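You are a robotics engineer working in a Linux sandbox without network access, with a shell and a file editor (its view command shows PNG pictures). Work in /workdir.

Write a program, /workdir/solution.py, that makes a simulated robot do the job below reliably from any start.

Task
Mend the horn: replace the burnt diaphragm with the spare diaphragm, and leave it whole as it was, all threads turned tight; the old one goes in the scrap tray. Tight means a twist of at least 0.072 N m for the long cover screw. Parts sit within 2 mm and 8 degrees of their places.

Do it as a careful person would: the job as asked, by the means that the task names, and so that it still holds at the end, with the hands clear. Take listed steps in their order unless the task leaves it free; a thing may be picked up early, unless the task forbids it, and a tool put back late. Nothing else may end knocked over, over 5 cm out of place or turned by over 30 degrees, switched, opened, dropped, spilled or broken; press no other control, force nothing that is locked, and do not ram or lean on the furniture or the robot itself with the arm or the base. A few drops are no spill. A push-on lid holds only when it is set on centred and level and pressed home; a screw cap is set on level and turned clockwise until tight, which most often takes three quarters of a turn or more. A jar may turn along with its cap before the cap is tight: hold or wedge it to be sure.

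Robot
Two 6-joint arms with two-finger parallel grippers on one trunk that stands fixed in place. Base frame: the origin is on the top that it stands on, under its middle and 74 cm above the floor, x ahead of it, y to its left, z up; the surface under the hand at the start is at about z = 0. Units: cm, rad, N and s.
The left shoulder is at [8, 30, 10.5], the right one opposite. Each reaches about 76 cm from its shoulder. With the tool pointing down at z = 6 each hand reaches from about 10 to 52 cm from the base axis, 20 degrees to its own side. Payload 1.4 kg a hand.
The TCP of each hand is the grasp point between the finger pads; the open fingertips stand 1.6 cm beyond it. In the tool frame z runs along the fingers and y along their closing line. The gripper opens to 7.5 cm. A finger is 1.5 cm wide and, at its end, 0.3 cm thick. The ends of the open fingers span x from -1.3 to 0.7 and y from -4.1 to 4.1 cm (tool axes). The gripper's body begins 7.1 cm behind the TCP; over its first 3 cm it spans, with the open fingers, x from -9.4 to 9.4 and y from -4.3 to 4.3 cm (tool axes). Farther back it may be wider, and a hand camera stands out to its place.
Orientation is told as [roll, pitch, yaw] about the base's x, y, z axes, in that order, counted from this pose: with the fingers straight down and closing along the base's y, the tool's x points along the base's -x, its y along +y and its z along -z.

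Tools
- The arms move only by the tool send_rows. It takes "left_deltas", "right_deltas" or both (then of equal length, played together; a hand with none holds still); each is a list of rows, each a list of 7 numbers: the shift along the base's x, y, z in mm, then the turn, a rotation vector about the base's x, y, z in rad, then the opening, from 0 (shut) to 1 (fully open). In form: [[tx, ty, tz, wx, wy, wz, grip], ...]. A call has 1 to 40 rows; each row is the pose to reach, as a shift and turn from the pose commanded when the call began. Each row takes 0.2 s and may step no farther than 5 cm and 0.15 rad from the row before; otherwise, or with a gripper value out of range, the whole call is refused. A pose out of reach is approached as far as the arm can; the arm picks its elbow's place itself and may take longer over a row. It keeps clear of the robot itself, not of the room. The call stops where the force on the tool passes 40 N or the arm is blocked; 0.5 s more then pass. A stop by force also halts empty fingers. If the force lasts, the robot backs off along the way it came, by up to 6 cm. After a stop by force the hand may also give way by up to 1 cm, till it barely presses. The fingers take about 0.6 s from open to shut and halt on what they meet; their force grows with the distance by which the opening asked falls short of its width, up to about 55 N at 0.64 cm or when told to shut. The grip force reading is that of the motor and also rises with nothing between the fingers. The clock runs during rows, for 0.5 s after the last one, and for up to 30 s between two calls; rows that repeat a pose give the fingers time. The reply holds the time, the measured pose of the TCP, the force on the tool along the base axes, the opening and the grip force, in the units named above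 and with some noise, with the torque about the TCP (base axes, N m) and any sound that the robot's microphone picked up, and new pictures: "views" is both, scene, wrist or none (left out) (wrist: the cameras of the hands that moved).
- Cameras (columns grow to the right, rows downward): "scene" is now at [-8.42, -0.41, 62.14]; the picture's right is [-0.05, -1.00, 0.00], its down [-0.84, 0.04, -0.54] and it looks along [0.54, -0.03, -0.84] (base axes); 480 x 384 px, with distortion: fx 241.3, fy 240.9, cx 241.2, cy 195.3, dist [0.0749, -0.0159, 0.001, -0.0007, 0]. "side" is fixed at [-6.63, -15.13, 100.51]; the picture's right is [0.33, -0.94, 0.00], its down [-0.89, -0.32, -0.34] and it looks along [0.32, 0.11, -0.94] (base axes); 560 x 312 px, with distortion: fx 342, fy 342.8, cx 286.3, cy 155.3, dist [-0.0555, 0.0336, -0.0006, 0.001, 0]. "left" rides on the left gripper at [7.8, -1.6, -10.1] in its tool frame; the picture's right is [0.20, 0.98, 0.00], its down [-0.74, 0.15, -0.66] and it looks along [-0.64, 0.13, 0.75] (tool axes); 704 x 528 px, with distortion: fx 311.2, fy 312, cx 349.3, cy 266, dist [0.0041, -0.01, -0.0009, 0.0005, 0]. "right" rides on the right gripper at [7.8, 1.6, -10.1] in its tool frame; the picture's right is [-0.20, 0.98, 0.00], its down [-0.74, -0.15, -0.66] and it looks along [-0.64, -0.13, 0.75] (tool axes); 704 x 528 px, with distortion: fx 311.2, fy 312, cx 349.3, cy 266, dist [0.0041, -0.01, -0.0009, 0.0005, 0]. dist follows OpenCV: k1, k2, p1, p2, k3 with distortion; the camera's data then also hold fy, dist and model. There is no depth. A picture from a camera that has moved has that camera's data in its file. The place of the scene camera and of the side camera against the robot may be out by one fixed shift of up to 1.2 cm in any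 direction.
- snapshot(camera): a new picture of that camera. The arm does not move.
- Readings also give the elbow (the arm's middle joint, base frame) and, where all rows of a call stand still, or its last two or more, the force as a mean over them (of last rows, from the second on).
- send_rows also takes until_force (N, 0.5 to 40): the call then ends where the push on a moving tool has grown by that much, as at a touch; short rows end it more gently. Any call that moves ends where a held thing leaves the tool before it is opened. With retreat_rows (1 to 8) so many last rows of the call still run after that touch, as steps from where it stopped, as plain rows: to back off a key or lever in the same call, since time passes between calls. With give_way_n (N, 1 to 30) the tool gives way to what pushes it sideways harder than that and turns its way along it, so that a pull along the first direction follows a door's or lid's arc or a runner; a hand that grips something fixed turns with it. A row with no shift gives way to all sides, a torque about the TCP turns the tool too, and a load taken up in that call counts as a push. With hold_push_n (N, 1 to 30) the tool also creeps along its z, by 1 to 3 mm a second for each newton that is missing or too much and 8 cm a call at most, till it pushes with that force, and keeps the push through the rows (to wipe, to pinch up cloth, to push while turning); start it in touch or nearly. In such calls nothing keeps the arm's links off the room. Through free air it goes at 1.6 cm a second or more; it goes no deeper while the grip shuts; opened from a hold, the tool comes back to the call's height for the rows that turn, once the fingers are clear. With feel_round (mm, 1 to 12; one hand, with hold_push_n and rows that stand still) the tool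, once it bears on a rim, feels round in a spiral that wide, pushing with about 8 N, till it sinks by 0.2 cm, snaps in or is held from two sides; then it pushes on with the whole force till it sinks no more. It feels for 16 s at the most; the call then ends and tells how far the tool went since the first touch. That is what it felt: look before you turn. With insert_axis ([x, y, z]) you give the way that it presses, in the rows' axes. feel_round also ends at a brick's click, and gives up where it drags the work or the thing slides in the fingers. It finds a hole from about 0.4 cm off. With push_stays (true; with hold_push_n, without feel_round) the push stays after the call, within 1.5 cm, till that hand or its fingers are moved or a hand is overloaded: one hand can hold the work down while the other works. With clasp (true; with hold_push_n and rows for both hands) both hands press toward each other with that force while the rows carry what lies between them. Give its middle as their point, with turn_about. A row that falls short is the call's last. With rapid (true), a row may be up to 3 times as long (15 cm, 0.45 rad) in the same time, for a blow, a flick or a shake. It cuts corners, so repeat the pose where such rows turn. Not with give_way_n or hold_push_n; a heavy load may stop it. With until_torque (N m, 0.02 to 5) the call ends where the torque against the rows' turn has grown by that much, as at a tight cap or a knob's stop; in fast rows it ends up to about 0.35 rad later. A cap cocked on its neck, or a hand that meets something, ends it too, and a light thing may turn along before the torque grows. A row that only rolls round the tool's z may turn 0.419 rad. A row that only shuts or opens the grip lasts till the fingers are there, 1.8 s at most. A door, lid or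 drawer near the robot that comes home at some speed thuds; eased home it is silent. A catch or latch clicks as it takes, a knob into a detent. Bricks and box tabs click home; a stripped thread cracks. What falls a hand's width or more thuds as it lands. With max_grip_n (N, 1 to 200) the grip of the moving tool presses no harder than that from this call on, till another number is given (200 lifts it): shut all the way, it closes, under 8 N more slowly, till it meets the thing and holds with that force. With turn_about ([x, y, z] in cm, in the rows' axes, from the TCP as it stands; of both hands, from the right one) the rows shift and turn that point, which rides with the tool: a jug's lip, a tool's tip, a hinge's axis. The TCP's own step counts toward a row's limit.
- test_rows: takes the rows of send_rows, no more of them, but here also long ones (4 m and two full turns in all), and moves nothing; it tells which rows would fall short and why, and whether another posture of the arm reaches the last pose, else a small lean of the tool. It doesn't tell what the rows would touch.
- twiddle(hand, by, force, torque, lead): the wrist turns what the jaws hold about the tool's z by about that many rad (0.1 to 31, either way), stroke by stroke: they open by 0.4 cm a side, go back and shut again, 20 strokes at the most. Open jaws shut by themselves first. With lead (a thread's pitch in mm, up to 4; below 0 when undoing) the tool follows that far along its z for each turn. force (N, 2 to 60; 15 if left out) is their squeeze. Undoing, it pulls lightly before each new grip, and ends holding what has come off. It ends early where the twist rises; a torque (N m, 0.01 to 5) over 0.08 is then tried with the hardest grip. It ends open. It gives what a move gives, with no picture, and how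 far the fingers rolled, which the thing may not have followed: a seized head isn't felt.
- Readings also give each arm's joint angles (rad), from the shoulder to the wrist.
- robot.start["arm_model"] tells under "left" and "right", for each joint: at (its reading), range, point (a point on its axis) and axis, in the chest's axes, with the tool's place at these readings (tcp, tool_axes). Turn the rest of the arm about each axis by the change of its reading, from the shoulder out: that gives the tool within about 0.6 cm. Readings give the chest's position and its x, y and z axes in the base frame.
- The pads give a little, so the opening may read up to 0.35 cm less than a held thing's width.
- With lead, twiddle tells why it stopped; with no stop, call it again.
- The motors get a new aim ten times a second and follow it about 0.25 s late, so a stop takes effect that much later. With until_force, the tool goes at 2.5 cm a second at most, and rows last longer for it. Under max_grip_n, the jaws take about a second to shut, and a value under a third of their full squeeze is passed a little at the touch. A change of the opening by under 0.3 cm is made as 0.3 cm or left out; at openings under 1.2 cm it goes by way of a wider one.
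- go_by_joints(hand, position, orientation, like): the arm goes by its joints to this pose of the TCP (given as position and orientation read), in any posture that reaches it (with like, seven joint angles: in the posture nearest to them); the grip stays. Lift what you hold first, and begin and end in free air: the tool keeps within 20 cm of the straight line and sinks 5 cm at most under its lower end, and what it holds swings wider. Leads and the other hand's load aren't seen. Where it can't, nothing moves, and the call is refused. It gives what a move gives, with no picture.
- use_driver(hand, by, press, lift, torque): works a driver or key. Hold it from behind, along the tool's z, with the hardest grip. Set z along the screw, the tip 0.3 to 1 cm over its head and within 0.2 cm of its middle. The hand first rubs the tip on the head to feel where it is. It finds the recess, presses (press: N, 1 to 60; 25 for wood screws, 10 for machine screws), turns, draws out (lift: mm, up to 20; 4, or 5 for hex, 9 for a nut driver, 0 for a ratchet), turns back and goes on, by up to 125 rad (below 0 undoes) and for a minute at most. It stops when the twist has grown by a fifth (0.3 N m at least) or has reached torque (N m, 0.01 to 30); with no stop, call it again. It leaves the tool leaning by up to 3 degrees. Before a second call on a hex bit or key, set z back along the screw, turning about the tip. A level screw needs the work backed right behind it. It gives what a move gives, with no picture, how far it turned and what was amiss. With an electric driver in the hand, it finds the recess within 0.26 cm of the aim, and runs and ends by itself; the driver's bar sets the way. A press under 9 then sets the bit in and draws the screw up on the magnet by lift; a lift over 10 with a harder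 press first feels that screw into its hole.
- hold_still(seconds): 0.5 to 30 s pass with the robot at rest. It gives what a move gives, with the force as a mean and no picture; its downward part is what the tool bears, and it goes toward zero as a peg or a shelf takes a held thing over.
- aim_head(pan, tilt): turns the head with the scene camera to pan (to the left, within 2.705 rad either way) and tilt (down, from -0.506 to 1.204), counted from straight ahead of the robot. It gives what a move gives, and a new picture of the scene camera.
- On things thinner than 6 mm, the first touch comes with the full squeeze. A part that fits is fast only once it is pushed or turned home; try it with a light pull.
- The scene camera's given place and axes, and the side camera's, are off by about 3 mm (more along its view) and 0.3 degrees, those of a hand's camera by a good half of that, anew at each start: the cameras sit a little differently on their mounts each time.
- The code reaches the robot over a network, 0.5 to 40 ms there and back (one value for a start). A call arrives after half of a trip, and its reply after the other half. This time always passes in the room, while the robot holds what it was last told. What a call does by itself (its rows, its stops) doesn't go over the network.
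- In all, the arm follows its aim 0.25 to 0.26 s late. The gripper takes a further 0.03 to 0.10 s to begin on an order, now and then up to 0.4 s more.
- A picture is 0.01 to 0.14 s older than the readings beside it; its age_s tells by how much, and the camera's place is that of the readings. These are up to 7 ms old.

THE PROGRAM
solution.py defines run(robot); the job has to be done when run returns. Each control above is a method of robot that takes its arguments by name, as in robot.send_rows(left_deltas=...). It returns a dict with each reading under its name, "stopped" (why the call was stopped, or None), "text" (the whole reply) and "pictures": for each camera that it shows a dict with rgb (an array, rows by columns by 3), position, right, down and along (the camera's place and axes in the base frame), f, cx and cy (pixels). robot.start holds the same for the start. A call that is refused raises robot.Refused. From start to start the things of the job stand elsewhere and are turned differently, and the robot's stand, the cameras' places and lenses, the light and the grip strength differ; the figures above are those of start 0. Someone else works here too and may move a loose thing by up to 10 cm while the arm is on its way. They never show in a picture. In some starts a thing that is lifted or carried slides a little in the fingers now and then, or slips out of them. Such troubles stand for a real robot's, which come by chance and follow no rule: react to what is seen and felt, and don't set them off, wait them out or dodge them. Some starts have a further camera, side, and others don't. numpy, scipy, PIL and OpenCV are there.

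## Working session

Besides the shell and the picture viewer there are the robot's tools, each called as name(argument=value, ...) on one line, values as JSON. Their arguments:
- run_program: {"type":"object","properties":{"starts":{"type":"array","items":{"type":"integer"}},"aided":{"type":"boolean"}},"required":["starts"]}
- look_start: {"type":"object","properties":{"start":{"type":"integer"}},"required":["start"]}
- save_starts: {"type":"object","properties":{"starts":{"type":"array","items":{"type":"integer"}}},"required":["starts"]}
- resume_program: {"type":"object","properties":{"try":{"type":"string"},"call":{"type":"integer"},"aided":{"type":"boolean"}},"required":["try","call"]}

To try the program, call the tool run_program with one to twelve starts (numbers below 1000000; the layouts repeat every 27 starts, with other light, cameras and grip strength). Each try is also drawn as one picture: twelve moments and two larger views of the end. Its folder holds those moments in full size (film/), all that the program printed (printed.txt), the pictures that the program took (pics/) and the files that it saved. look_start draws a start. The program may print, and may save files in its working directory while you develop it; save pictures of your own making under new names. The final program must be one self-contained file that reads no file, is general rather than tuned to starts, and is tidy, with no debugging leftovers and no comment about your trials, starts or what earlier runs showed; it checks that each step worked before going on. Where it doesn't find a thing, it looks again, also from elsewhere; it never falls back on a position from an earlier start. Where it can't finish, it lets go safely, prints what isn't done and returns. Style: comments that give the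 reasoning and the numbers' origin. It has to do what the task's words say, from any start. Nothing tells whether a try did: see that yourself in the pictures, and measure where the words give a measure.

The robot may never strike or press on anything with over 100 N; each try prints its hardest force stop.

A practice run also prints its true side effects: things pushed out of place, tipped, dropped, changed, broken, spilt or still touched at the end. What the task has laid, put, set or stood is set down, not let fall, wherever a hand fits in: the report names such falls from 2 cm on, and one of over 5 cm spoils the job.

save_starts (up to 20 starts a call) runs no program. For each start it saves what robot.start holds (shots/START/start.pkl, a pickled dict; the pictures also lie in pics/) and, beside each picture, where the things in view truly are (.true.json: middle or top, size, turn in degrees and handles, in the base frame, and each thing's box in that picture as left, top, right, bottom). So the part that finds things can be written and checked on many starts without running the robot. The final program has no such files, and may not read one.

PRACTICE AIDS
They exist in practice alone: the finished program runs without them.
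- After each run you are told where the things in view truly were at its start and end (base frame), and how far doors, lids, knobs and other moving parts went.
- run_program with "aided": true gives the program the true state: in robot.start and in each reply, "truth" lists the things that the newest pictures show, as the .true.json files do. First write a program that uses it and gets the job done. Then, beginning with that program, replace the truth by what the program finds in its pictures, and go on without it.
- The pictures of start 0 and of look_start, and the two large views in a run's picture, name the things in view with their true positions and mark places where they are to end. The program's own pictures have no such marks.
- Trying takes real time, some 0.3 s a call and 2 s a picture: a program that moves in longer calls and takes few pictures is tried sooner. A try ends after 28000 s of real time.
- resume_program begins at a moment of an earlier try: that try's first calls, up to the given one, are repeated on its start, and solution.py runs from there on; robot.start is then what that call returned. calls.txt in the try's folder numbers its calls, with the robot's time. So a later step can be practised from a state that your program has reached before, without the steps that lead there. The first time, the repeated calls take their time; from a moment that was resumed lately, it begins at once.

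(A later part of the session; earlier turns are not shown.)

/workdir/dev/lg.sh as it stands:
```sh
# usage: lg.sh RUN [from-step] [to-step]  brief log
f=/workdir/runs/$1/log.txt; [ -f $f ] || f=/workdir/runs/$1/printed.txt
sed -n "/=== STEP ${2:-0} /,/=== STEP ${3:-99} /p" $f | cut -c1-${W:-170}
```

```bash
cd /workdir && cat dev/loops.py; cat dev/exp_loop.py; W=170 bash dev/lg.sh 086_start201 3 5 | cut -c1-170 | tail -120
```

```text
import json,glob,sys,numpy as np
S=[]
for f in sorted(glob.glob('/workdir/runs/%s*/trials.jsonl'%sys.argv[1])):
    out=[]
    for R in map(json.loads,open(f)):
        a,b=R['hover'][1]['screws'],R['end'][1]['screws']; sp=[int((b[k][3]-a[k][3]+180)%360-180) for k in a if k in b]; S+=sp
        bad=''.join(' !%s%s'%(k,v[:3]) for k,v in b.items() if v[1]!=9.4 or v[2] or v[0]>.15)+' LOST'*(len(b)<3)
        out.append(('%d(%.1f %.1f %.0f) '%(R['n'],*R['hover'][0][:3]) if bad or len(sys.argv)>2 else '')+','.join(map(str,sp))+bad)
    print(f.split('/')[3][9:],' | '.join(out))
S=np.abs(S); print(len(S),(S>9).mean(),(S>40).mean())
import harness
from harness import *
from exp_seat import truth,est
class Stuck(Exception): pass
def pull(job):
    a=job.left; c=job.cover; P=a.pose; a.grip(0,max_grip_n=50); a.held_width=a.width
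    for F in np.arange(0,14,1.5):
        a.forces['pull']=(c.local[:3,3],F*UP); aim=a.solve(shift(z=.5)@P)
        a.send([aim+a.trim+a.strain(aim)]*3)
        if c.pose[2,3]-PLATE>1.5: break
    del a.forces['pull']; a.send([a.rest()]*2); a.grip(0,max_grip_n=20); a.held_width=a.width
    job.horn.loosen([.5,.5,0,0,0,.05]); job.check_load(a,job.horn); t=truth(job); print('PULL',F,t)
    if not t['cover'] or t['cover'][2]<.8 or true_of(job.robot.last,'horn')['tilt']>1: raise Stuck()
    return True
def run(robot,minutes):
    t0=time.time(); res=[]; R={}
    rel0=Arm.release
    def release(a,w):
        R.clear(); R.update(n=job.robot.n,hover=(est(job),truth(job))); save(job,'h%d.pkl'%job.robot.n); rel0(a,w)
    Arm.release=release
    sits0=Job.sits
    def sits(job,part):
        if part is job.cover and 'n' in R:
            R['end']=est(job),truth(job); R['call']=job.robot.n; save(job,'t%d.pkl'%job.robot.n); res.append(dict(R))
            with open('trials.jsonl','a') as f: f.write(json.dumps(R)+'\n')
            R.clear(); return True
        return sits0(job,part)
    Job.sits=sits; ccf=Job.cover_comes_free; Job.cover_comes_free=lambda job: pull(job) if res else ccf(job)
    with open('log.txt','w',buffering=1) as f, contextlib.redirect_stdout(f):
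        job=Job(Rec(robot))
        try:
            for k in (0,2,3,4): job.steps()[k][1]()
            while time.time()-t0<60*minutes:
                job.persist(job.cover,job.install); e=res[-1]['end'][1]
                if len(e['screws'])<3 or any(s[0]>.3 or s[1]>9.55 for s in e['screws'].values()): print('FAILED fatal'); break
                if len(res)%3==0: job.persist(job.cover,job.park_part)
        except Exception as e: print('FAILED',repr(e),traceback.format_exc())
    print(len(res),[l[:40] for l in open('log.txt') if l.startswith('FAILED')])
```

```bash
cd /workdir && ls runs/086_start201/ | head -30; wc -l runs/086_start201/log.txt; cat dev/lg.sh; head -c 1500 runs/086_start201/log.txt
```

```text
calls.txt
film
film.png
fits
log.txt
pics
printed.txt
sends.jsonl
solution.py
352 runs/086_start201/log.txt
# usage: lg.sh RUN [from-step] [to-step]  brief log
f=/workdir/runs/$1/log.txt; [ -f $f ] || f=/workdir/runs/$1/printed.txt
sed -n "/=== STEP ${2:-0} /,/=== STEP ${3:-99} /p" $f | cut -c1-${W:-170}
= left.grip(1.50) None at [39.72 29.52 11.85] w 1.56 F [0.0, -0.8, -0.4] calls 1
= left.grip(7.50) None at [23.56 30.12 27.82] w 7.49 F [-0.4, -0.2, -0.1] calls 1
= right.grip(1.50) None at [ 29.46 -37.78  12.59] w 1.49 F [0.4, -1.1, -0.2] calls 1
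= right.grip(7.50) None at [ 23.62 -30.08  28.67] w 7.44 F [0.1, -0.3, 2.0] calls 1
> overview() #6 t14
= search(view, horn) True [33.06  5.37  0.  ] yaw 1 
= search(view, tool block) True [ 42.05 -28.88   0.  ] yaw -18 ERR [4.5 3.2 0. ] mm yaw 1 tilt 0
= search(view, scrap tray) True [35.63 34.72  0.  ] yaw 0 ERR [18.3 17.2  0. ] mm yaw 0 tilt 0
= search(view, screw block) True [23.01 22.15  0.  ] yaw -1 ERR [12.1 11.5  0. ] mm yaw -1 tilt 0
= search(view, pad) True [ 23.91 -12.75   0.  ] yaw -1 ERR [6.1 2.5 0. ] mm yaw -1 tilt 0
= search(view, bottle) True [ 18.86 -22.96   0.  ] yaw 0 ERR [5.6 0.4 0. ] mm yaw 1 tilt 0
= search(view, spare diaphragm) True [15.75  0.65  0.  ] yaw -110 ERR [ 2.5  2.5 -0. ] mm yaw -7 tilt 0
> inspect(horn, left) #9 t21
 .  12 l horn 0.98/125 step [-2.4 -4.5 -1.4 -0.5  0.3  1.6] sd [22.6 22.3 12.7  3.   3.   6.4] ERR [ 1.5  2.7 -0.5] mm yaw 2 tilt 0
> inspect(horn, right) #12 t33
 .  15 r horn 0.98/79 step [ 3.6 25.3 10.4  3.8 -3.2 -4.1] sd [21.  21.2 14.6  3.1  2.9  3.9] ERR [-6.4 -2.9 -0.5] mm yaw -2 tilt 0
> inspect(tool block, right) #15 t45
 .  18 r tool block 0.95/127 step [-19.5 -13.   -3.   -0.7   0.2  -1.3] sd [13.2 14.   3.1  0.9  1.5  6.1] ERR [-14.3   0.5  -0. ] mm yaw -1 tilt 0
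.  20 r too
```

```bash
cd /workdir && grep -n "^[>=]\|FAILED\|PULL" runs/086_start201/log.txt | sed -n 25,200p | cut -c1-170
```

```text
193:> park_part(cover) #183 t329
210:> inspect(horn, left) #201 t354
212:> drive(2, False) #204 t360
265:> drive(0, False) #258 t431
327:FAILED GiveUp('the right hand can not reach [35.9 13.3 29.2]') Traceback (most recent call last):
```

```bash
cd /workdir && sed -n 60,330p runs/086_start201/log.txt | cut -c1-150 | grep -v "settle\|^ *= right.press" | head -220
```

```text
  p (15, 15) tip [-0.36  0.27 10.67] F [0.3, -0.2, 10.6] [0.01, 0.05, 0.04]
  p (13, 10, 7, 5, 5) tip [-0.03  0.1  10.8 ] F [-0.1, 0.1, 3.9] [-0.09, 0.01, 0.05]
   .  71 l horn 0.97/201 step [-0. -0. -0. -0.  0.  0.] sd [0.2 0.3 0.3 0.2 0.1 0.2] ERR [-5.6 -6.6 -0.4] mm yaw -2 tilt 0
   .  71 l driver 0.92/80 step [-0.8 -0.6  0.4 -0.1 -0.  -0. ] sd [2.2 2.4 2.6 0.3 0.5 0.5] ERR [-7.  -5.5  0.5] mm tilt [ 0.4 -0.2]
  = on_screw(2, 0.45, 10.90, 11.30) True [-0.03 -0.   10.83]
 < run_driver True
 p (3, 0, 0) tip [ 0.11 -0.14 10.84] F [0.5, 0.1, 0.0] [-0.18, 0.12, -0.02]
 = right.dip(1.46, [13.08  0.04  9.11]) 0.02 at [30.13  1.19 28.36] w 4.18 F [0.9, 1.8, -1.0] calls 2
 .  75 l horn 0.97/200 step [ 0. -0.  0. -0.  0.  0.] sd [0.2 0.3 0.3 0.2 0.1 0.1] ERR [-5.5 -6.6 -0.4] mm yaw -2 tilt 0
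> drive(0, False) #75 t138
 > aim_driver(0, 11.45, [0. 0.]) #75 t138
  .  77 r driver 0.88/98 step [ 4.   0.  -2.9 -0.1 -1.4  0.1] sd [2.6 0.6 1.1 0.2 0.9 0.3] ERR [ -6.1 -11.5   0.1] mm tilt [0.8 0.8]
  .  79 l horn 0.99/203 step [-0.1 -0.2  0.1 -0.   0.   0. ] sd [0.6 0.5 0.3 0.2 0.2 0.2] ERR [-5.4 -6.5 -0.4] mm yaw -2 tilt 0
  .  79 l driver 0.89/66 step [ 1.9  0.4  0.6 -0.1 -0.7  0.1] sd [2.3 1.7 2.3 0.3 0.7 0.4] ERR [-5.2 -9.7  0.8] mm tilt [0.3 0.3]
  .  82 l horn 0.98/220 step [-0.9 -0.1 -0.2  0.   0.  -0.1] sd [2.3 2.5 1.8 0.4 0.3 0.5] ERR [-5.4 -6.6 -0.4] mm yaw -2 tilt 0
  .  82 l driver 0.96/86 step [ 1.3  0.8 -0.9  0.3 -0.2  0.1] sd [1.  1.5 0.8 0.3 0.3 0.4] ERR [-5.4 -8.5 -0. ] mm tilt [0.4 0.2]
  .  86 l horn 0.98/220 step [-0.1  0.   0.1 -0.  -0.  -0. ] sd [0.4 0.3 0.3 0.2 0.2 0.2] ERR [-5.6 -6.7 -0.4] mm yaw -2 tilt 0
  .  86 l driver 0.94/81 step [ 0.2 -0.1  0.1  0.1 -0.1  0. ] sd [0.5 0.7 0.4 0.2 0.2 0.3] ERR [-4.9 -7.4  0.4] mm tilt [ 0.6 -0.3]
 < aim_driver True
 > sink_tip(0) #86 t156
  = right.dip(-1.10, [12.92  0.03  9.75]) 0.17 at [37.02  5.05 26.58] w 4.18 F [-1.6, -2.1, -4.0] calls 3
  p (2, 4, 4) tip [-0.09  0.13 10.44] F [2.0, 1.1, 0.2] [0.22, -0.18, 0.04]
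  .  91 l horn 0.98/220 step [-0.1 -0.   0.1 -0.  -0.  -0. ] sd [0.3 0.3 0.3 0.1 0.1 0.2] ERR [-5.6 -6.7 -0.4] mm yaw -2 tilt 0
  .  91 l driver 0.94/79 step [-0.5 -0.6  0.4  0.1 -0.1 -0.1] sd [1.  1.1 1.4 0.2 0.3 0.3] ERR [-6.  -7.3 -0.3] mm tilt [ 1.1 -0.1]
 = on_screw(0, 0.25, 10.45, 10.95) True [-0.06  0.05 10.48]
 > run_driver(0, False) #91 t161
  p (7, 7) tip [-0.11  0.1  10.45] F [1.5, -0.3, 5.0] [-0.23, 0.2, 0.01]
  p (10, 10) tip [-0.14  0.16 10.36] F [0.4, 0.3, 7.6] [-0.13, 0.17, -0.03]
  p (13, 13) tip [-0.36  0.09 10.34] F [-1.4, -0.4, 9.2] [-0.16, 0.14, -0.04]
  p (15, 15) tip [-0.35  0.1  10.51] F [1.3, 0.5, 13.6] [-0.21, 0.11, -0.01]
  p (15, 15) tip [-0.36  0.07 10.57] F [0.9, 1.1, 12.5] [-0.05, 0.06, 0.03]
  p (15, 15) tip [-0.36  0.07 10.57] F [0.7, 1.2, 12.4] [0.01, 0.02, 0.03]
  p (15, 15) tip [-0.36  0.07 10.57] F [1.6, 0.4, 11.3] [-0.01, -0.01, -0.05]
  p (15, 15) tip [-0.36  0.07 10.57] F [0.5, 0.9, 12.9] [-0.06, 0.05, -0.01]
  p (13, 10, 7, 5, 5) tip [ 0.03  0.05 10.79] F [1.6, 2.7, 6.8] [-0.16, 0.09, 0.04]
   .  101 l horn 0.98/220 step [-0.1 -0.   0.  -0.  -0.   0. ] sd [0.3 0.2 0.3 0.1 0.1 0.2] ERR [-5.7 -6.7 -0.4] mm yaw -2 tilt 0
   .  101 l driver 0.98/79 step [ 0.3 -1.3  0.2 -0.  -0.1 -0.1] sd [2.  2.7 2.8 0.3 0.5 0.5] ERR [-4.2 -7.9  0. ] mm tilt [ 0.6 -0.2]
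  = on_screw(0, 0.45, 10.90, 11.30) True [ 0.13 -0.01 10.81]
 < run_driver True
 p (3, 0, 0) tip [ 0.19 -0.12 10.82] F [-1.1, -1.1, -3.8] [0.03, 0.0, 0.0]
 = right.dip(1.48, [12.92  0.04  9.76]) -0.21 at [36.65  4.37 28.75] w 4.18 F [1.4, 1.6, -0.7] calls 2
 .  105 l horn 0.98/220 step [-0. -0.  0. -0. -0.  0.] sd [0.3 0.2 0.2 0.1 0.1 0.1] ERR [-5.7 -6.7 -0.4] mm yaw -2 tilt 0
> drive(1, False) #105 t175
 > aim_driver(1, 11.45, [0. 0.]) #105 t175
  .  107 r driver 0.99/111 step [ 1.3 -0.1  0.  -0.1 -0.5 -0.1] sd [2.6 0.6 1.1 0.2 0.9 0.3] ERR [-1.6 -5.8  1. ] mm tilt [ 0.5 -0.8]
  .  109 l horn 0.98/212 step [-0.6 -0.8 -0.1  0.1 -0.  -0.2] sd [0.7 0.9 0.7 0.2 0.2 0.2] ERR [-5.7 -6.8 -0.4] mm yaw -2 tilt 0
  .  109 l driver 1.00/86 step [-1.9  0.5 -0.1 -0.   0.5  0.3] sd [1.9 2.1 1.5 0.3 0.6 0.4] ERR [-3.2 -7.3  0.8] mm tilt [ 0.7 -0.4]
  .  112 l horn 0.95/218 step [ 0.2  0.3 -0.5 -0.   0.1  0.2] sd [2.1 2.3 1.8 0.4 0.4 0.5] ERR [-6.  -7.1 -0.4] mm yaw -2 tilt 0
  .  112 l driver 0.92/97 step [-1.   1.7 -1.3 -0.3 -0.   0.1] sd [0.8 1.6 0.8 0.3 0.3 0.4] ERR [-4.5 -7.4  0.4] mm tilt [ 0.3 -0.1]
  .  115 l horn 0.96/219 step [ 0.  -0.1  0.  -0.1  0.   0.1] sd [0.3 0.4 0.3 0.2 0.2 0.2] ERR [-6.  -7.1 -0.4] mm yaw -2 tilt 0
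  .  115 l driver 0.90/94 step [ 0.2 -0.2 -0.1 -0.1 -0.  -0.1] sd [0.5 0.5 0.3 0.2 0.2 0.3] ERR [-4.  -7.7  0.7] mm tilt [0.2 0.1]
 < aim_driver True
 > sink_tip(1) #115 t194
  = right.dip(-1.11, [12.86  0.02  9.82]) 0.02 at [30.73  8.81 26.6 ] w 4.18 F [-2.4, -3.8, -2.8] calls 3
  p (2, 4, 4) tip [-0.12  0.04 10.44] F [1.0, 0.8, -0.6] [0.15, -0.08, 0.02]
  .  120 l horn 0.96/219 step [ 0.  -0.   0.  -0.   0.   0.1] sd [0.3 0.3 0.3 0.2 0.1 0.2] ERR [-6.  -7.1 -0.4] mm yaw -2 tilt 0
  .  120 l driver 0.89/97 step [ 0.5 -0.8  0.5 -0.1 -0.1 -0.1] sd [0.9 1.  1.1 0.2 0.3 0.3] ERR [-4.5 -5.4 -0. ] mm tilt [0.5 0. ]
 = on_screw(1, 0.25, 10.45, 10.95) True [-0.03  0.05 10.49]
 > run_driver(1, False) #120 t199
  p (7, 7) tip [-0.07  0.14 10.48] F [-0.7, 0.6, 1.4] [0.12, -0.06, 0.02]
  p (10, 10) tip [-0.1   0.24 10.42] F [1.4, 1.4, 9.7] [-0.14, 0.11, -0.01]
  p (13, 13) tip [-0.27  0.18 10.42] F [-0.5, -1.1, 10.5] [-0.23, 0.14, -0.01]
  p (15, 15) tip [-0.33  0.2  10.56] F [0.3, 0.9, 15.0] [-0.18, 0.14, 0.01]
  p (15, 15) tip [-0.27  0.21 10.69] F [-0.1, 0.9, 13.0] [-0.05, 0.11, 0.0]
  p (15, 15) tip [-0.28  0.2  10.69] F [0.8, 2.6, 11.0] [0.04, 0.04, -0.06]
  p (15, 15) tip [-0.28  0.2  10.69] F [0.6, 1.6, 13.4] [-0.02, 0.07, 0.0]
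  p (15, 15) tip [-0.28  0.2  10.69] F [1.4, 1.5, 12.2] [-0.02, 0.09, -0.02]
  p (13, 10, 7, 5, 5) tip [-0.    0.09 10.78] F [-0.1, 0.0, 2.2] [-0.11, 0.09, 0.0]
   .  130 l horn 0.96/219 step [ 0. -0.  0. -0.  0.  0.] sd [0.2 0.3 0.3 0.2 0.1 0.1] ERR [-5.9 -7.1 -0.4] mm yaw -2 tilt 0
   .  130 l driver 0.88/85 step [-0.4 -0.4  0.2 -0.  -0.  -0.1] sd [2.1 2.6 2.7 0.3 0.5 0.4] ERR [-5.  -5.4  0.1] mm tilt [ 0.3 -0.2]
  = on_screw(1, 0.45, 10.90, 11.30) True [ 0.02  0.05 10.8 ]
 < run_driver True
 p (3, 0, 0) tip [ 0.08 -0.08 10.83] F [-0.8, -3.2, -5.6] [-0.01, -0.05, -0.04]
 = right.dip(1.47, [12.86  0.02  9.83]) 0.07 at [30.44  8.21 28.57] w 4.18 F [0.7, 2.1, -5.8] calls 3
 .  135 l horn 0.96/219 step [ 0. -0. -0. -0.  0.  0.] sd [0.2 0.3 0.3 0.2 0.1 0.1] ERR [-6.  -7.1 -0.4] mm yaw -2 tilt 0
> park_part(cover) #136 t222
 = waiting_place(cover, [5]) (left h-0.90 t0.60,[34.66 21.13  0.  ]) 
 > pick(cover, left h-0.90 t0.60) #136 t222
  = left.grip(5.40) None at [31.12  5.08 16.6 ] w 5.40 F [0.7, 1.2, -0.9] calls 1
  .  139 l horn 1.00/48 step [ 1.4 -1.4  1.2 -0.2 -0.3 -0. ] sd [2.2 2.  1.  0.3 0.3 0.4] ERR [-6.2 -7.1 -0.4] mm yaw -2 tilt 0
  .  139 l cover 0.83/149 step [ 0.4 -0.4  0.   0.2  0.1  0. ] sd [0.5 0.5 0.4 0.2 0.2 0.6] ERR [-5.2 -7.6  0.1] mm yaw -2 tilt 0
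  .  141 l horn 0.98/59 step [0.9 0.8 0.1 0.  0.  0.1] sd [0.5 0.5 0.6 0.2 0.2 0.2] ERR [-6.  -7.3 -0.4] mm yaw -2 tilt 0
  .  141 l cover 0.80/142 step [ 0.3  0.1 -0.1  0.1  0.1 -0. ] sd [0.4 0.4 0.3 0.2 0.2 0.2] ERR [-5.1 -7.7  0. ] mm yaw -2 tilt 0
  .  143 l horn 0.97/122 step [-1.2 -0.7 -0.3  0.1  0.2 -0.2] sd [0.4 0.4 0.5 0.2 0.2 0.2] ERR [-6.1 -7.9 -0.4] mm yaw -2 tilt 0
  .  143 l cover 0.80/122 step [-0.5 -0.4 -0.2  0.1  0.  -0.1] sd [0.3 0.3 0.3 0.2 0.2 0.2] ERR [-5.1 -8.2 -0. ] mm yaw -2 tilt 0
  = left.grip(0) None at [31.91  4.74 12.29] w 3.91 F [0.2, -0.1, 0.5] calls 2
   = left.dip(1.60) 0.04 at [31.88  4.83 13.87] w 3.91 F [0.9, -0.5, -2.0] calls 3
   .  150 l cover 0.85/133 step [ 0.4  0.5  0.4 -0.   0.   0.2] sd [1.5 1.7 1.3 1.8 1.6 1.8] ERR [-5.2 -8.5  0.6] mm yaw -1 tilt 3
   .  150 l horn 0.97/95 step [ 0.4 -0.   0.8 -0.1 -0.   0. ] sd [0.6 0.6 0.9 0.2 0.2 0.2] ERR [-6.1 -8.  -0.5] mm yaw -2 tilt 0
  = cover_comes_free() True [ 1.5 -0.3 15.7 -1.5 -1.7  0.4]
   !! STOPPED 151 send_rows stopped in row 7 (left hand): the held thing left the tool; the commanded pose is now the measured one
   ## 151 stopped in row 7 (left hand): the held thing left the tool; the commanded pose is now the measured one
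the cover slipped out of the left hand; looking for it
> recover(cover) #151 t245
 = left.grip(7.50) None at [31.81  4.8  16.72] w 7.49 F [0.2, -1.1, -0.7] calls 1
 = left.dip(3) -0.23 at [31.36  5.31 19.92] w 7.49 F [0.6, -1.3, 0.7] calls 3
 > inspect(cover, left) #155 t250
  > hunt(cover) #155 t250
   > overview() #155 t250
   = search(view, cover) True [40.27  6.4   0.  ] yaw 6 ERR [ 75.1  15.4 -78. ] mm yaw 7 tilt 0
  X  160 l cover 0.00/0 step [-53.1 -28.3 -21.5  -0.2  14.6  -9. ] sd [12.4 12.4  5.6  6.8  6.9  5.7] ERR [ 75.1  15.4 -78. ] mm yaw 7 tilt 0
  = search(view, cover) False 
  X  162 l cover 0.20/23 step [-17.5 -78.1  19.2  -2.3  -9.5  -1.8] sd [12.4 12.4  5.6  6.8  6.9  5.7] ERR [ 75.1  15.4 -78. ] mm yaw 7 tilt 0
  = search(view, cover) False 
  > hunt(cover) #162 t271
   > overview() #162 t271
   = search(view, cover) False 
   .  166 l horn 0.79/172 step [-1.9  2.  -2.4  0.4  0.2 -0.1] sd [3.3 3.8 3.5 0.5 0.4 0.7] ERR [-6.  -8.  -0.5] mm yaw -2 tilt 0
   = search(view, cover) True [44.14 -3.94  0.  ] yaw -41 ERR [112.7 -91.2 -78. ] mm yaw -40 tilt 0
  X  168 l cover 0.21/42 step [10.1 37.2 18.8  8.1 -3.7  6.6] sd [12.2 12.3  6.5  6.8  6.9  5.7] ERR [112.7 -91.2 -78. ] mm yaw -40 tilt 0
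  = search(view, cover) False 
  X  170 l cover 0.26/49 step [12.7 33.3 15.2  0.3 -5.9  3.2] sd [12.3 12.3  6.6  6.8  6.9  5.7] ERR [112.7 -91.2 -78. ] mm yaw -40 tilt 0
  = search(view, cover) False 
  > hunt(cover) #170 t296
   > overview() #170 t296
   = search(view, cover) False 
   .  174 l horn 0.79/175 step [ 0.2 -0.1  0.   0.  -0.  -0.1] sd [2.7 3.4 4.  0.5 0.4 0.5] ERR [-6.  -8.1 -0.5] mm yaw -2 tilt 0
   = search(view, cover) False 
   .  176 l horn 0.75/165 step [ 3.1  3.6 -0.5  0.1  0.   0.6] sd [1.4 1.3 0.7 0.2 0.2 0.3] ERR [-6.4 -8.3 -0.5] mm yaw -2 tilt 0
   = search(view, cover) False 
   X  178 l horn 0.00/0 step [0. 0. 0. 0. 0. 0.] sd [1.3 1.2 0.7 0.2 0.2 0.3] ERR [-6.4 -8.3 -0.5] mm yaw -2 tilt 0
   = search(view, cover) False 
  > inspect(horn, left) #178 t321
   .  180 l horn 1.00/127 step [-1.5 -2.7  2.  -0.1 -0.3 -0.4] sd [1.7 1.8 1.7 0.2 0.3 0.4] ERR [-6.4 -8.4 -0.5] mm yaw -2 tilt 0
  .  181 l cover 0.74/124 step [-0.1 -0.6 -0.4  0.5  0.5 -1.3] sd [ 7.   7.   5.   6.8  6.8 11.4] ERR [-5.6 -8.1 -0.4] mm yaw -2 tilt 0
 = in_horn(cover) True 
 > inspect(horn, left) #181 t327
  .  182 l horn 1.00/127 step [-0.  -0.   0.1  0.  -0.   0. ] sd [0.3 0.3 0.4 0.1 0.1 0.2] ERR [-6.4 -8.4 -0.5] mm yaw -2 tilt 0
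 .  183 l cover 0.74/125 step [-0. -0. -0.  0. -0. -0.] sd [0.4 0.4 0.4 0.3 0.3 0.3] ERR [-5.6 -8.1 -0.5] mm yaw -2 tilt 0
= in_horn(cover) True 
> park_part(cover) #183 t329
 = waiting_place(cover, [5]) (left h-0.90 t0.60,[34.66 21.13  0.  ]) 
 > pick(cover, left h-0.90 t0.60) #183 t329
  = left.grip(5.40) None at [31.44  5.27 17.09] w 5.40 F [-1.7, 0.6, 0.1] calls 2
  .  187 l horn 0.97/36 step [ 1.3 -1.1  0.5 -0.1 -0.1 -0. ] sd [1.4 1.2 1.4 0.2 0.3 0.2] ERR [-6.3 -8.4 -0.5] mm yaw -2 tilt 0
  .  187 l cover 0.79/144 step [ 0.4 -0.   0.2 -0.1 -0.   0. ] sd [0.5 0.4 0.6 0.2 0.2 0.2] ERR [-5.4 -8.2 -0.4] mm yaw -2 tilt 0
  .  189 l horn 0.99/73 step [ 0.1  0.  -0.2  0.   0.2  0. ] sd [0.5 0.5 0.6 0.2 0.2 0.2] ERR [-6.3 -8.5 -0.5] mm yaw -2 tilt 0
  .  189 l cover 0.80/140 step [ 0.2  0.1  0.1 -0.1 -0.   0. ] sd [0.3 0.3 0.4 0.2 0.2 0.2] ERR [-5.3 -8.2 -0.4] mm yaw -2 tilt 0
  .  191 l horn 0.99/136 step [-0.3  0.2 -0.5  0.1  0.2 -0. ] sd [0.4 0.4 0.5 0.1 0.1 0.2] ERR [-6.3 -8.5 -0.5] mm yaw -2 tilt 0
  .  191 l cover 0.84/130 step [ 0.1 -0.  -0.1 -0.1 -0.  -0.1] sd [0.3 0.3 0.3 0.2 0.2 0.2] ERR [-5.3 -8.3 -0.3] mm yaw -2 tilt 0
  = left.grip(0) None at [31.84  4.65 12.23] w 3.91 F [-1.1, -1.1, -0.1] calls 2
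   = left.dip(1.60) 0.70 at [31.58  4.89 12.68] w 3.91 F [3.7, -4.0, -5.8] calls 2
  = cover_comes_free() False [-2.1  1.3  4.3 -0.2 -0.2 -0.9]
  = left.dip(-0.43) 0.02 at [31.59  4.85 12.27] w 3.91 F [-2.3, 2.2, -3.2] calls 1
  = left.grip(5.40) None at [31.61  4.86 12.31] w 5.42 F [0.1, -0.4, 0.3] calls 1
  = left.dip(3) -0.08 at [31.39  5.05 15.35] w 5.42 F [0.8, 0.7, -0.4] calls 3
> inspect(horn, left) #201 t354
 .  203 l horn 0.99/121 step [-2.6  2.1 -0.1  0.2  0.1 -0.2] sd [1.4 1.3 1.3 0.2 0.3 0.2] ERR [-5.2 -9.5 -0.5] mm yaw -2 tilt 0
> drive(2, False) #204 t360
 > aim_driver(2, 11.45, [0. 0.]) #204 t360
  .  206 r driver 0.93/115 step [ 5.1  0.  -2.4 -0.  -1.7  0.1] sd [2.6 0.6 1.1 0.2 0.9 0.3] ERR [ -7.2 -10.4   0.4] mm tilt [0.3 0.6]
  .  208 l horn 0.98/235 step [-0.9 -0.4  1.  -0.1 -0.1 -0.2] sd [1.4 1.9 2.  0.4 0.2 0.3] ERR [-5.4 -9.4 -0.5] mm yaw -2 tilt 0
  .  208 l driver 1.00/85 step [ 3.5 -2.9  1.2  0.  -0.7 -0.4] sd [2.6 3.6 2.8 0.3 0.7 0.6] ERR [-3.2 -9.5  1.6] mm tilt [-0.1  0.1]
  .  211 l horn 0.97/198 step [ 1.8  1.1 -0.4  0.1 -0.2 -0. ] sd [2.  2.1 1.6 0.3 0.4 0.4] ERR [-5.5 -9.6 -0.5] mm yaw -2 tilt 0
  .  211 l driver 0.93/72 step [-0.5  1.4 -0.4  0.1  0.1  0. ] sd [0.7 1.5 0.8 0.3 0.3 0.4] ERR [-6.  -8.5  1. ] mm tilt [ 0.5 -0.1]
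  .  221 l horn 0.97/199 step [ 0. -0. -0. -0.  0. -0.] sd [0.3 0.4 0.3 0.2 0.2 0.2] ERR [-5.5 -9.5 -0.5] mm yaw -2 tilt 0
  .  221 l driver 0.94/79 step [-0.2 -0.1 -0.6  0.   0.1 -0. ] sd [0.5 0.7 0.5 0.2 0.2 0.3] ERR [-6.  -9.   1.2] mm tilt [ 0.4 -0.3]
 < aim_driver True
 > sink_tip(2) #221 t388
  = right.dip(-1.04, [12.65  0.02 10.43]) 0.21 at [30.72  1.76 27.17] w 4.18 F [-1.4, -3.7, -1.9] calls 3
  p (2, 4, 4) tip [-0.06  0.11 10.9 ] F [-0.7, -1.2, 0.0] [0.0, 0.02, -0.02]
  .  226 l horn 0.97/199 step [ 0.  0.  0. -0.  0. -0.] sd [0.3 0.3 0.3 0.2 0.1 0.2] ERR [-5.5 -9.5 -0.5] mm yaw -2 tilt 0
  .  226 l driver 0.88/85 step [-0.1 -0.2  0.1  0.1  0.   0. ] sd [0.9 0.9 1.  0.2 0.3 0.3] ERR [-6.  -8.3  0.3] mm tilt [ 0.6 -0.1]
 = on_screw(2, 0.25, 10.45, 10.95) False [-0.04  0.09 10.91]
 p (3, 0, 0) tip [ 0.03  0.02 10.91] F [-1.9, -3.5, -5.6] [0.0, -0.02, 0.02]
 = right.dip(1.39, [12.66  0.02 10.43]) -0.00 at [30.38  1.2  28.81] w 4.18 F [1.6, 2.5, -1.0] calls 2
 .  230 l horn 0.97/199 step [ 0.  0.  0. -0.  0. -0.] sd [0.2 0.3 0.3 0.2 0.1 0.1] ERR [-5.5 -9.5 -0.5] mm yaw -2 tilt 0
 > aim_driver(2, 11.45, [ 0.02 -0.05]) #230 t397
  .  232 r driver 0.96/107 step [ 1.1 -0.1  0.  -0.1 -0.4  0. ] sd [2.7 0.6 1.1 0.2 0.9 0.3] ERR [-2.6 -9.8  0.3] mm tilt [ 0.2 -0.2]
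  .  233 l horn 0.97/199 step [ 0.  0. -0. -0.  0. -0.] sd [0.2 0.3 0.3 0.2 0.1 0.1] ERR [-5.5 -9.5 -0.5] mm yaw -2 tilt 0
  .  233 l driver 0.90/82 step [-1.9  2.   0.5  0.1  0.4  0.2] sd [1.7 1.1 1.1 0.2 0.6 0.3] ERR [ -5.2 -10.    0.7] mm tilt [0.5 0.1]
  .  236 l horn 0.97/231 step [-0.5  0.1  0.  -0.3  0.   0.2] sd [2.  2.2 1.7 0.4 0.3 0.4] ERR [-5.4 -9.5 -0.5] mm yaw -2 tilt 0
  .  236 l driver 0.82/70 step [ 1.7  0.8 -0.2  0.1 -0.1  0.1] sd [1.1 0.9 0.7 0.2 0.3 0.3] ERR [-6.3 -7.6  0.9] mm tilt [ 0.4 -0.3]
  .  238 l horn 0.97/232 step [-0.2  0.   0.1 -0.  -0.1 -0. ] sd [0.4 0.3 0.3 0.1 0.1 0.2] ERR [-5.4 -9.5 -0.5] mm yaw -2 tilt 0
  .  238 l driver 1.00/78 step [-0.2 -0.3 -0.   0.   0.1 -0. ] sd [0.3 0.6 0.6 0.2 0.2 0.3] ERR [-5.9 -7.9  1.2] mm tilt [ 0.2 -0.1]
 < aim_driver True
 > sink_tip(2) #238 t410
  = right.dip(-1.05, [12.63  0.02 10.46]) 0.26 at [30.72  1.63 27.16] w 4.18 F [-2.8, -4.3, -0.9] calls 3
  p (2, 4, 4) tip [-0.15  0.23 10.91] F [0.4, 1.2, 4.7] [-0.13, 0.16, -0.04]
  .  243 l horn 0.97/232 step [-0.1  0.   0.  -0.  -0.1 -0. ] sd [0.3 0.3 0.3 0.1 0.1 0.2] ERR [-5.5 -9.5 -0.5] mm yaw -2 tilt 0
  .  243 l driver 0.88/84 step [-0.4 -0.6 -0.9  0.   0.3 -0. ] sd [0.8 1.  1.  0.2 0.2 0.3] ERR [-7.1 -7.6 -0.5] mm tilt [ 0.7 -0.2]
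 = on_screw(2, 0.25, 10.45, 11.35) True [-0.15  0.15 10.82]
 > run_driver(2, False) #243 t416
  p (7, 7) tip [-0.19  0.22 10.79] F [-1.5, -0.8, 0.5] [0.07, 0.02, -0.04]
  p (10, 10) tip [-0.28  0.36 10.76] F [-1.6, -1.6, 7.4] [-0.3, 0.23, -0.02]
  p (13, 13) tip [-0.4   0.2  10.65] F [0.9, 0.8, 7.5] [0.11, -0.01, 0.06]
  p (15, 15) tip [-0.48  0.26 10.59] F [-0.3, -0.4, 10.9] [-0.01, 0.14, -0.07]
  p (15, 15) tip [-0.47  0.26 10.59] F [-1.7, 0.3, 12.1] [0.0, 0.12, -0.06]
  p (15, 15) tip [-0.47  0.25 10.59] F [-0.8, -0.8, 11.8] [-0.04, 0.13, -0.04]
  p (15, 15) tip [-0.47  0.25 10.59] F [0.1, -0.3, 12.1] [-0.06, 0.14, -0.01]
  p (15, 15) tip [-0.47  0.25 10.59] F [-0.4, -1.3, 12.4] [-0.15, 0.08, 0.0]
  p (13, 10, 7, 5, 5) tip [-0.14  0.14 10.73] F [1.3, 0.8, 3.3] [-0.04, -0.04, 0.04]
   .  253 l horn 0.97/231 step [-0.1 -0.   0.  -0.  -0.1 -0. ] sd [0.3 0.2 0.3 0.1 0.1 0.1] ERR [-5.5 -9.6 -0.5] mm yaw -2 tilt 0
   .  253 l driver 0.93/95 step [-0.5 -3.  -1.2 -0.1  0.2 -0.2] sd [2.  2.5 2.6 0.3 0.5 0.5] ERR [ -5.  -10.2  -1.7] mm tilt [ 0.9 -0.1]
  = on_screw(2, 0.45, 10.90, 11.30) True [ 0.07 -0.09 10.61]
 < run_driver True
 p (3, 0, 0) tip [ 0.15 -0.15 10.66] F [0.1, 0.5, -3.0] [0.04, -0.02, -0.03]
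 = right.dip(1.64, [12.64  0.02 10.45]) 0.02 at [30.37  0.94 28.88] w 4.18 F [0.6, 2.1, -3.3] calls 3
 .  258 l horn 0.98/234 step [-0.1 -0.   0.  -0.  -0.1 -0. ] sd [0.3 0.2 0.2 0.1 0.1 0.1] ERR [-5.5 -9.6 -0.5] mm yaw -2 tilt 0
> drive(0, False) #258 t431
 > aim_driver(0, 11.45, [0. 0.]) #258 t431
  .  260 r driver 0.96/102 step [ 0.5 -0.1  0.1 -0.  -0.2  0.1] sd [2.7 0.6 1.1 0.2 0.9 0.3] ERR [ -2.5 -12.3  -3. ] mm tilt [0.5 0.3]
  .  262 l horn 0.98/218 step [ 0.4  0.6  0.2 -0.  -0.   0.1] sd [0.6 0.7 0.5 0.1 0.1 0.2] ERR [-5.5 -9.6 -0.5] mm yaw -2 tilt 0
  .  262 l driver 1.00/83 step [ 1.4  0.4  2.7 -0.1 -0.4  0.2] sd [1.9 2.3 2.1 0.3 0.7 0.4] ERR [ -2.  -11.3  -0.4] mm tilt [0.2 0. ]
  .  265 l horn 0.99/206 step [ 1.   0.1 -0.7  0.  -0.1 -0.2] sd [1.9 1.9 1.6 0.3 0.4 0.4] ERR [-5.7 -9.7 -0.5] mm yaw -2 tilt 0
  .  265 l driver 0.85/85 step [-1.3  1.2 -1.2  0.2  0.2  0. ] sd [1.  1.5 0.9 0.3 0.3 0.4] ERR [ -4.6 -11.6  -0. ] mm tilt [ 0.3 -0.3]
  .  276 l horn 0.99/208 step [ 0.1 -0.1 -0.  -0.   0.  -0. ] sd [0.3 0.4 0.3 0.2 0.1 0.2] ERR [-5.7 -9.7 -0.5] mm yaw -2 tilt 0
  .  276 l driver 0.85/83 step [ 0.1  0.1  0.5  0.1 -0.  -0. ] sd [0.5 0.7 0.5 0.2 0.2 0.3] ERR [ -5.1 -10.7  -0.3] mm tilt [ 0.3 -0.3]
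  .  287 l horn 0.99/207 step [ 0.1 -0.  -0.1 -0.   0.  -0. ] sd [0.3 0.3 0.3 0.2 0.1 0.1] ERR [-5.7 -9.7 -0.5] mm yaw -2 tilt 0
  .  287 l driver 0.85/79 step [-0.4  0.  -0.6  0.   0.1 -0. ] sd [0.5 0.7 0.5 0.2 0.2 0.3] ERR [ -4.6 -11.5   0.4] mm tilt [ 0.4 -0.1]
  .  294 l horn 0.99/207 step [ 0.1 -0.  -0.1 -0.   0.  -0. ] sd [0.2 0.3 0.3 0.2 0.1 0.1] ERR [-5.7 -9.7 -0.5] mm yaw -2 tilt 0
  .  294 l driver 0.83/74 step [ 0.1 -0.   0.1  0.   0.  -0. ] sd [0.5 0.7 0.4 0.2 0.2 0.3] ERR [ -4.5 -11.7  -0.1] mm tilt [0.7 0. ]
 < aim_driver True
 > sink_tip(0) #294 t473
  = right.dip(-1.07, [12.62  0.01 10.47]) 0.29 at [36.91  4.72 27.1 ] w 4.18 F [-1.4, -2.8, -1.4] calls 3
  p (2, 4, 4) tip [-0.04  0.06 10.8 ] F [-0.4, 0.5, -0.1] [0.08, -0.06, 0.0]
  .  299 l horn 0.99/206 step [ 0.  0. -0. -0.  0. -0.] sd [0.2 0.3 0.3 0.1 0.1 0.1] ERR [-5.7 -9.7 -0.5] mm yaw -2 tilt 0
  .  299 l driver 0.80/61 step [ 0.1 -0.1  0.7 -0.  -0.1 -0. ] sd [0.9 1.1 1.1 0.2 0.3 0.3] ERR [-5.5 -9.9 -0.6] mm tilt [ 0.7 -0.6]
 = on_screw(0, 0.25, 10.45, 10.95) False [-0.02  0.07 10.87]
 p (3, 0, 0) tip [ 0.04 -0.03 10.97] F [4.0, 3.6, 3.7] [-0.26, 0.1, 0.0]
```

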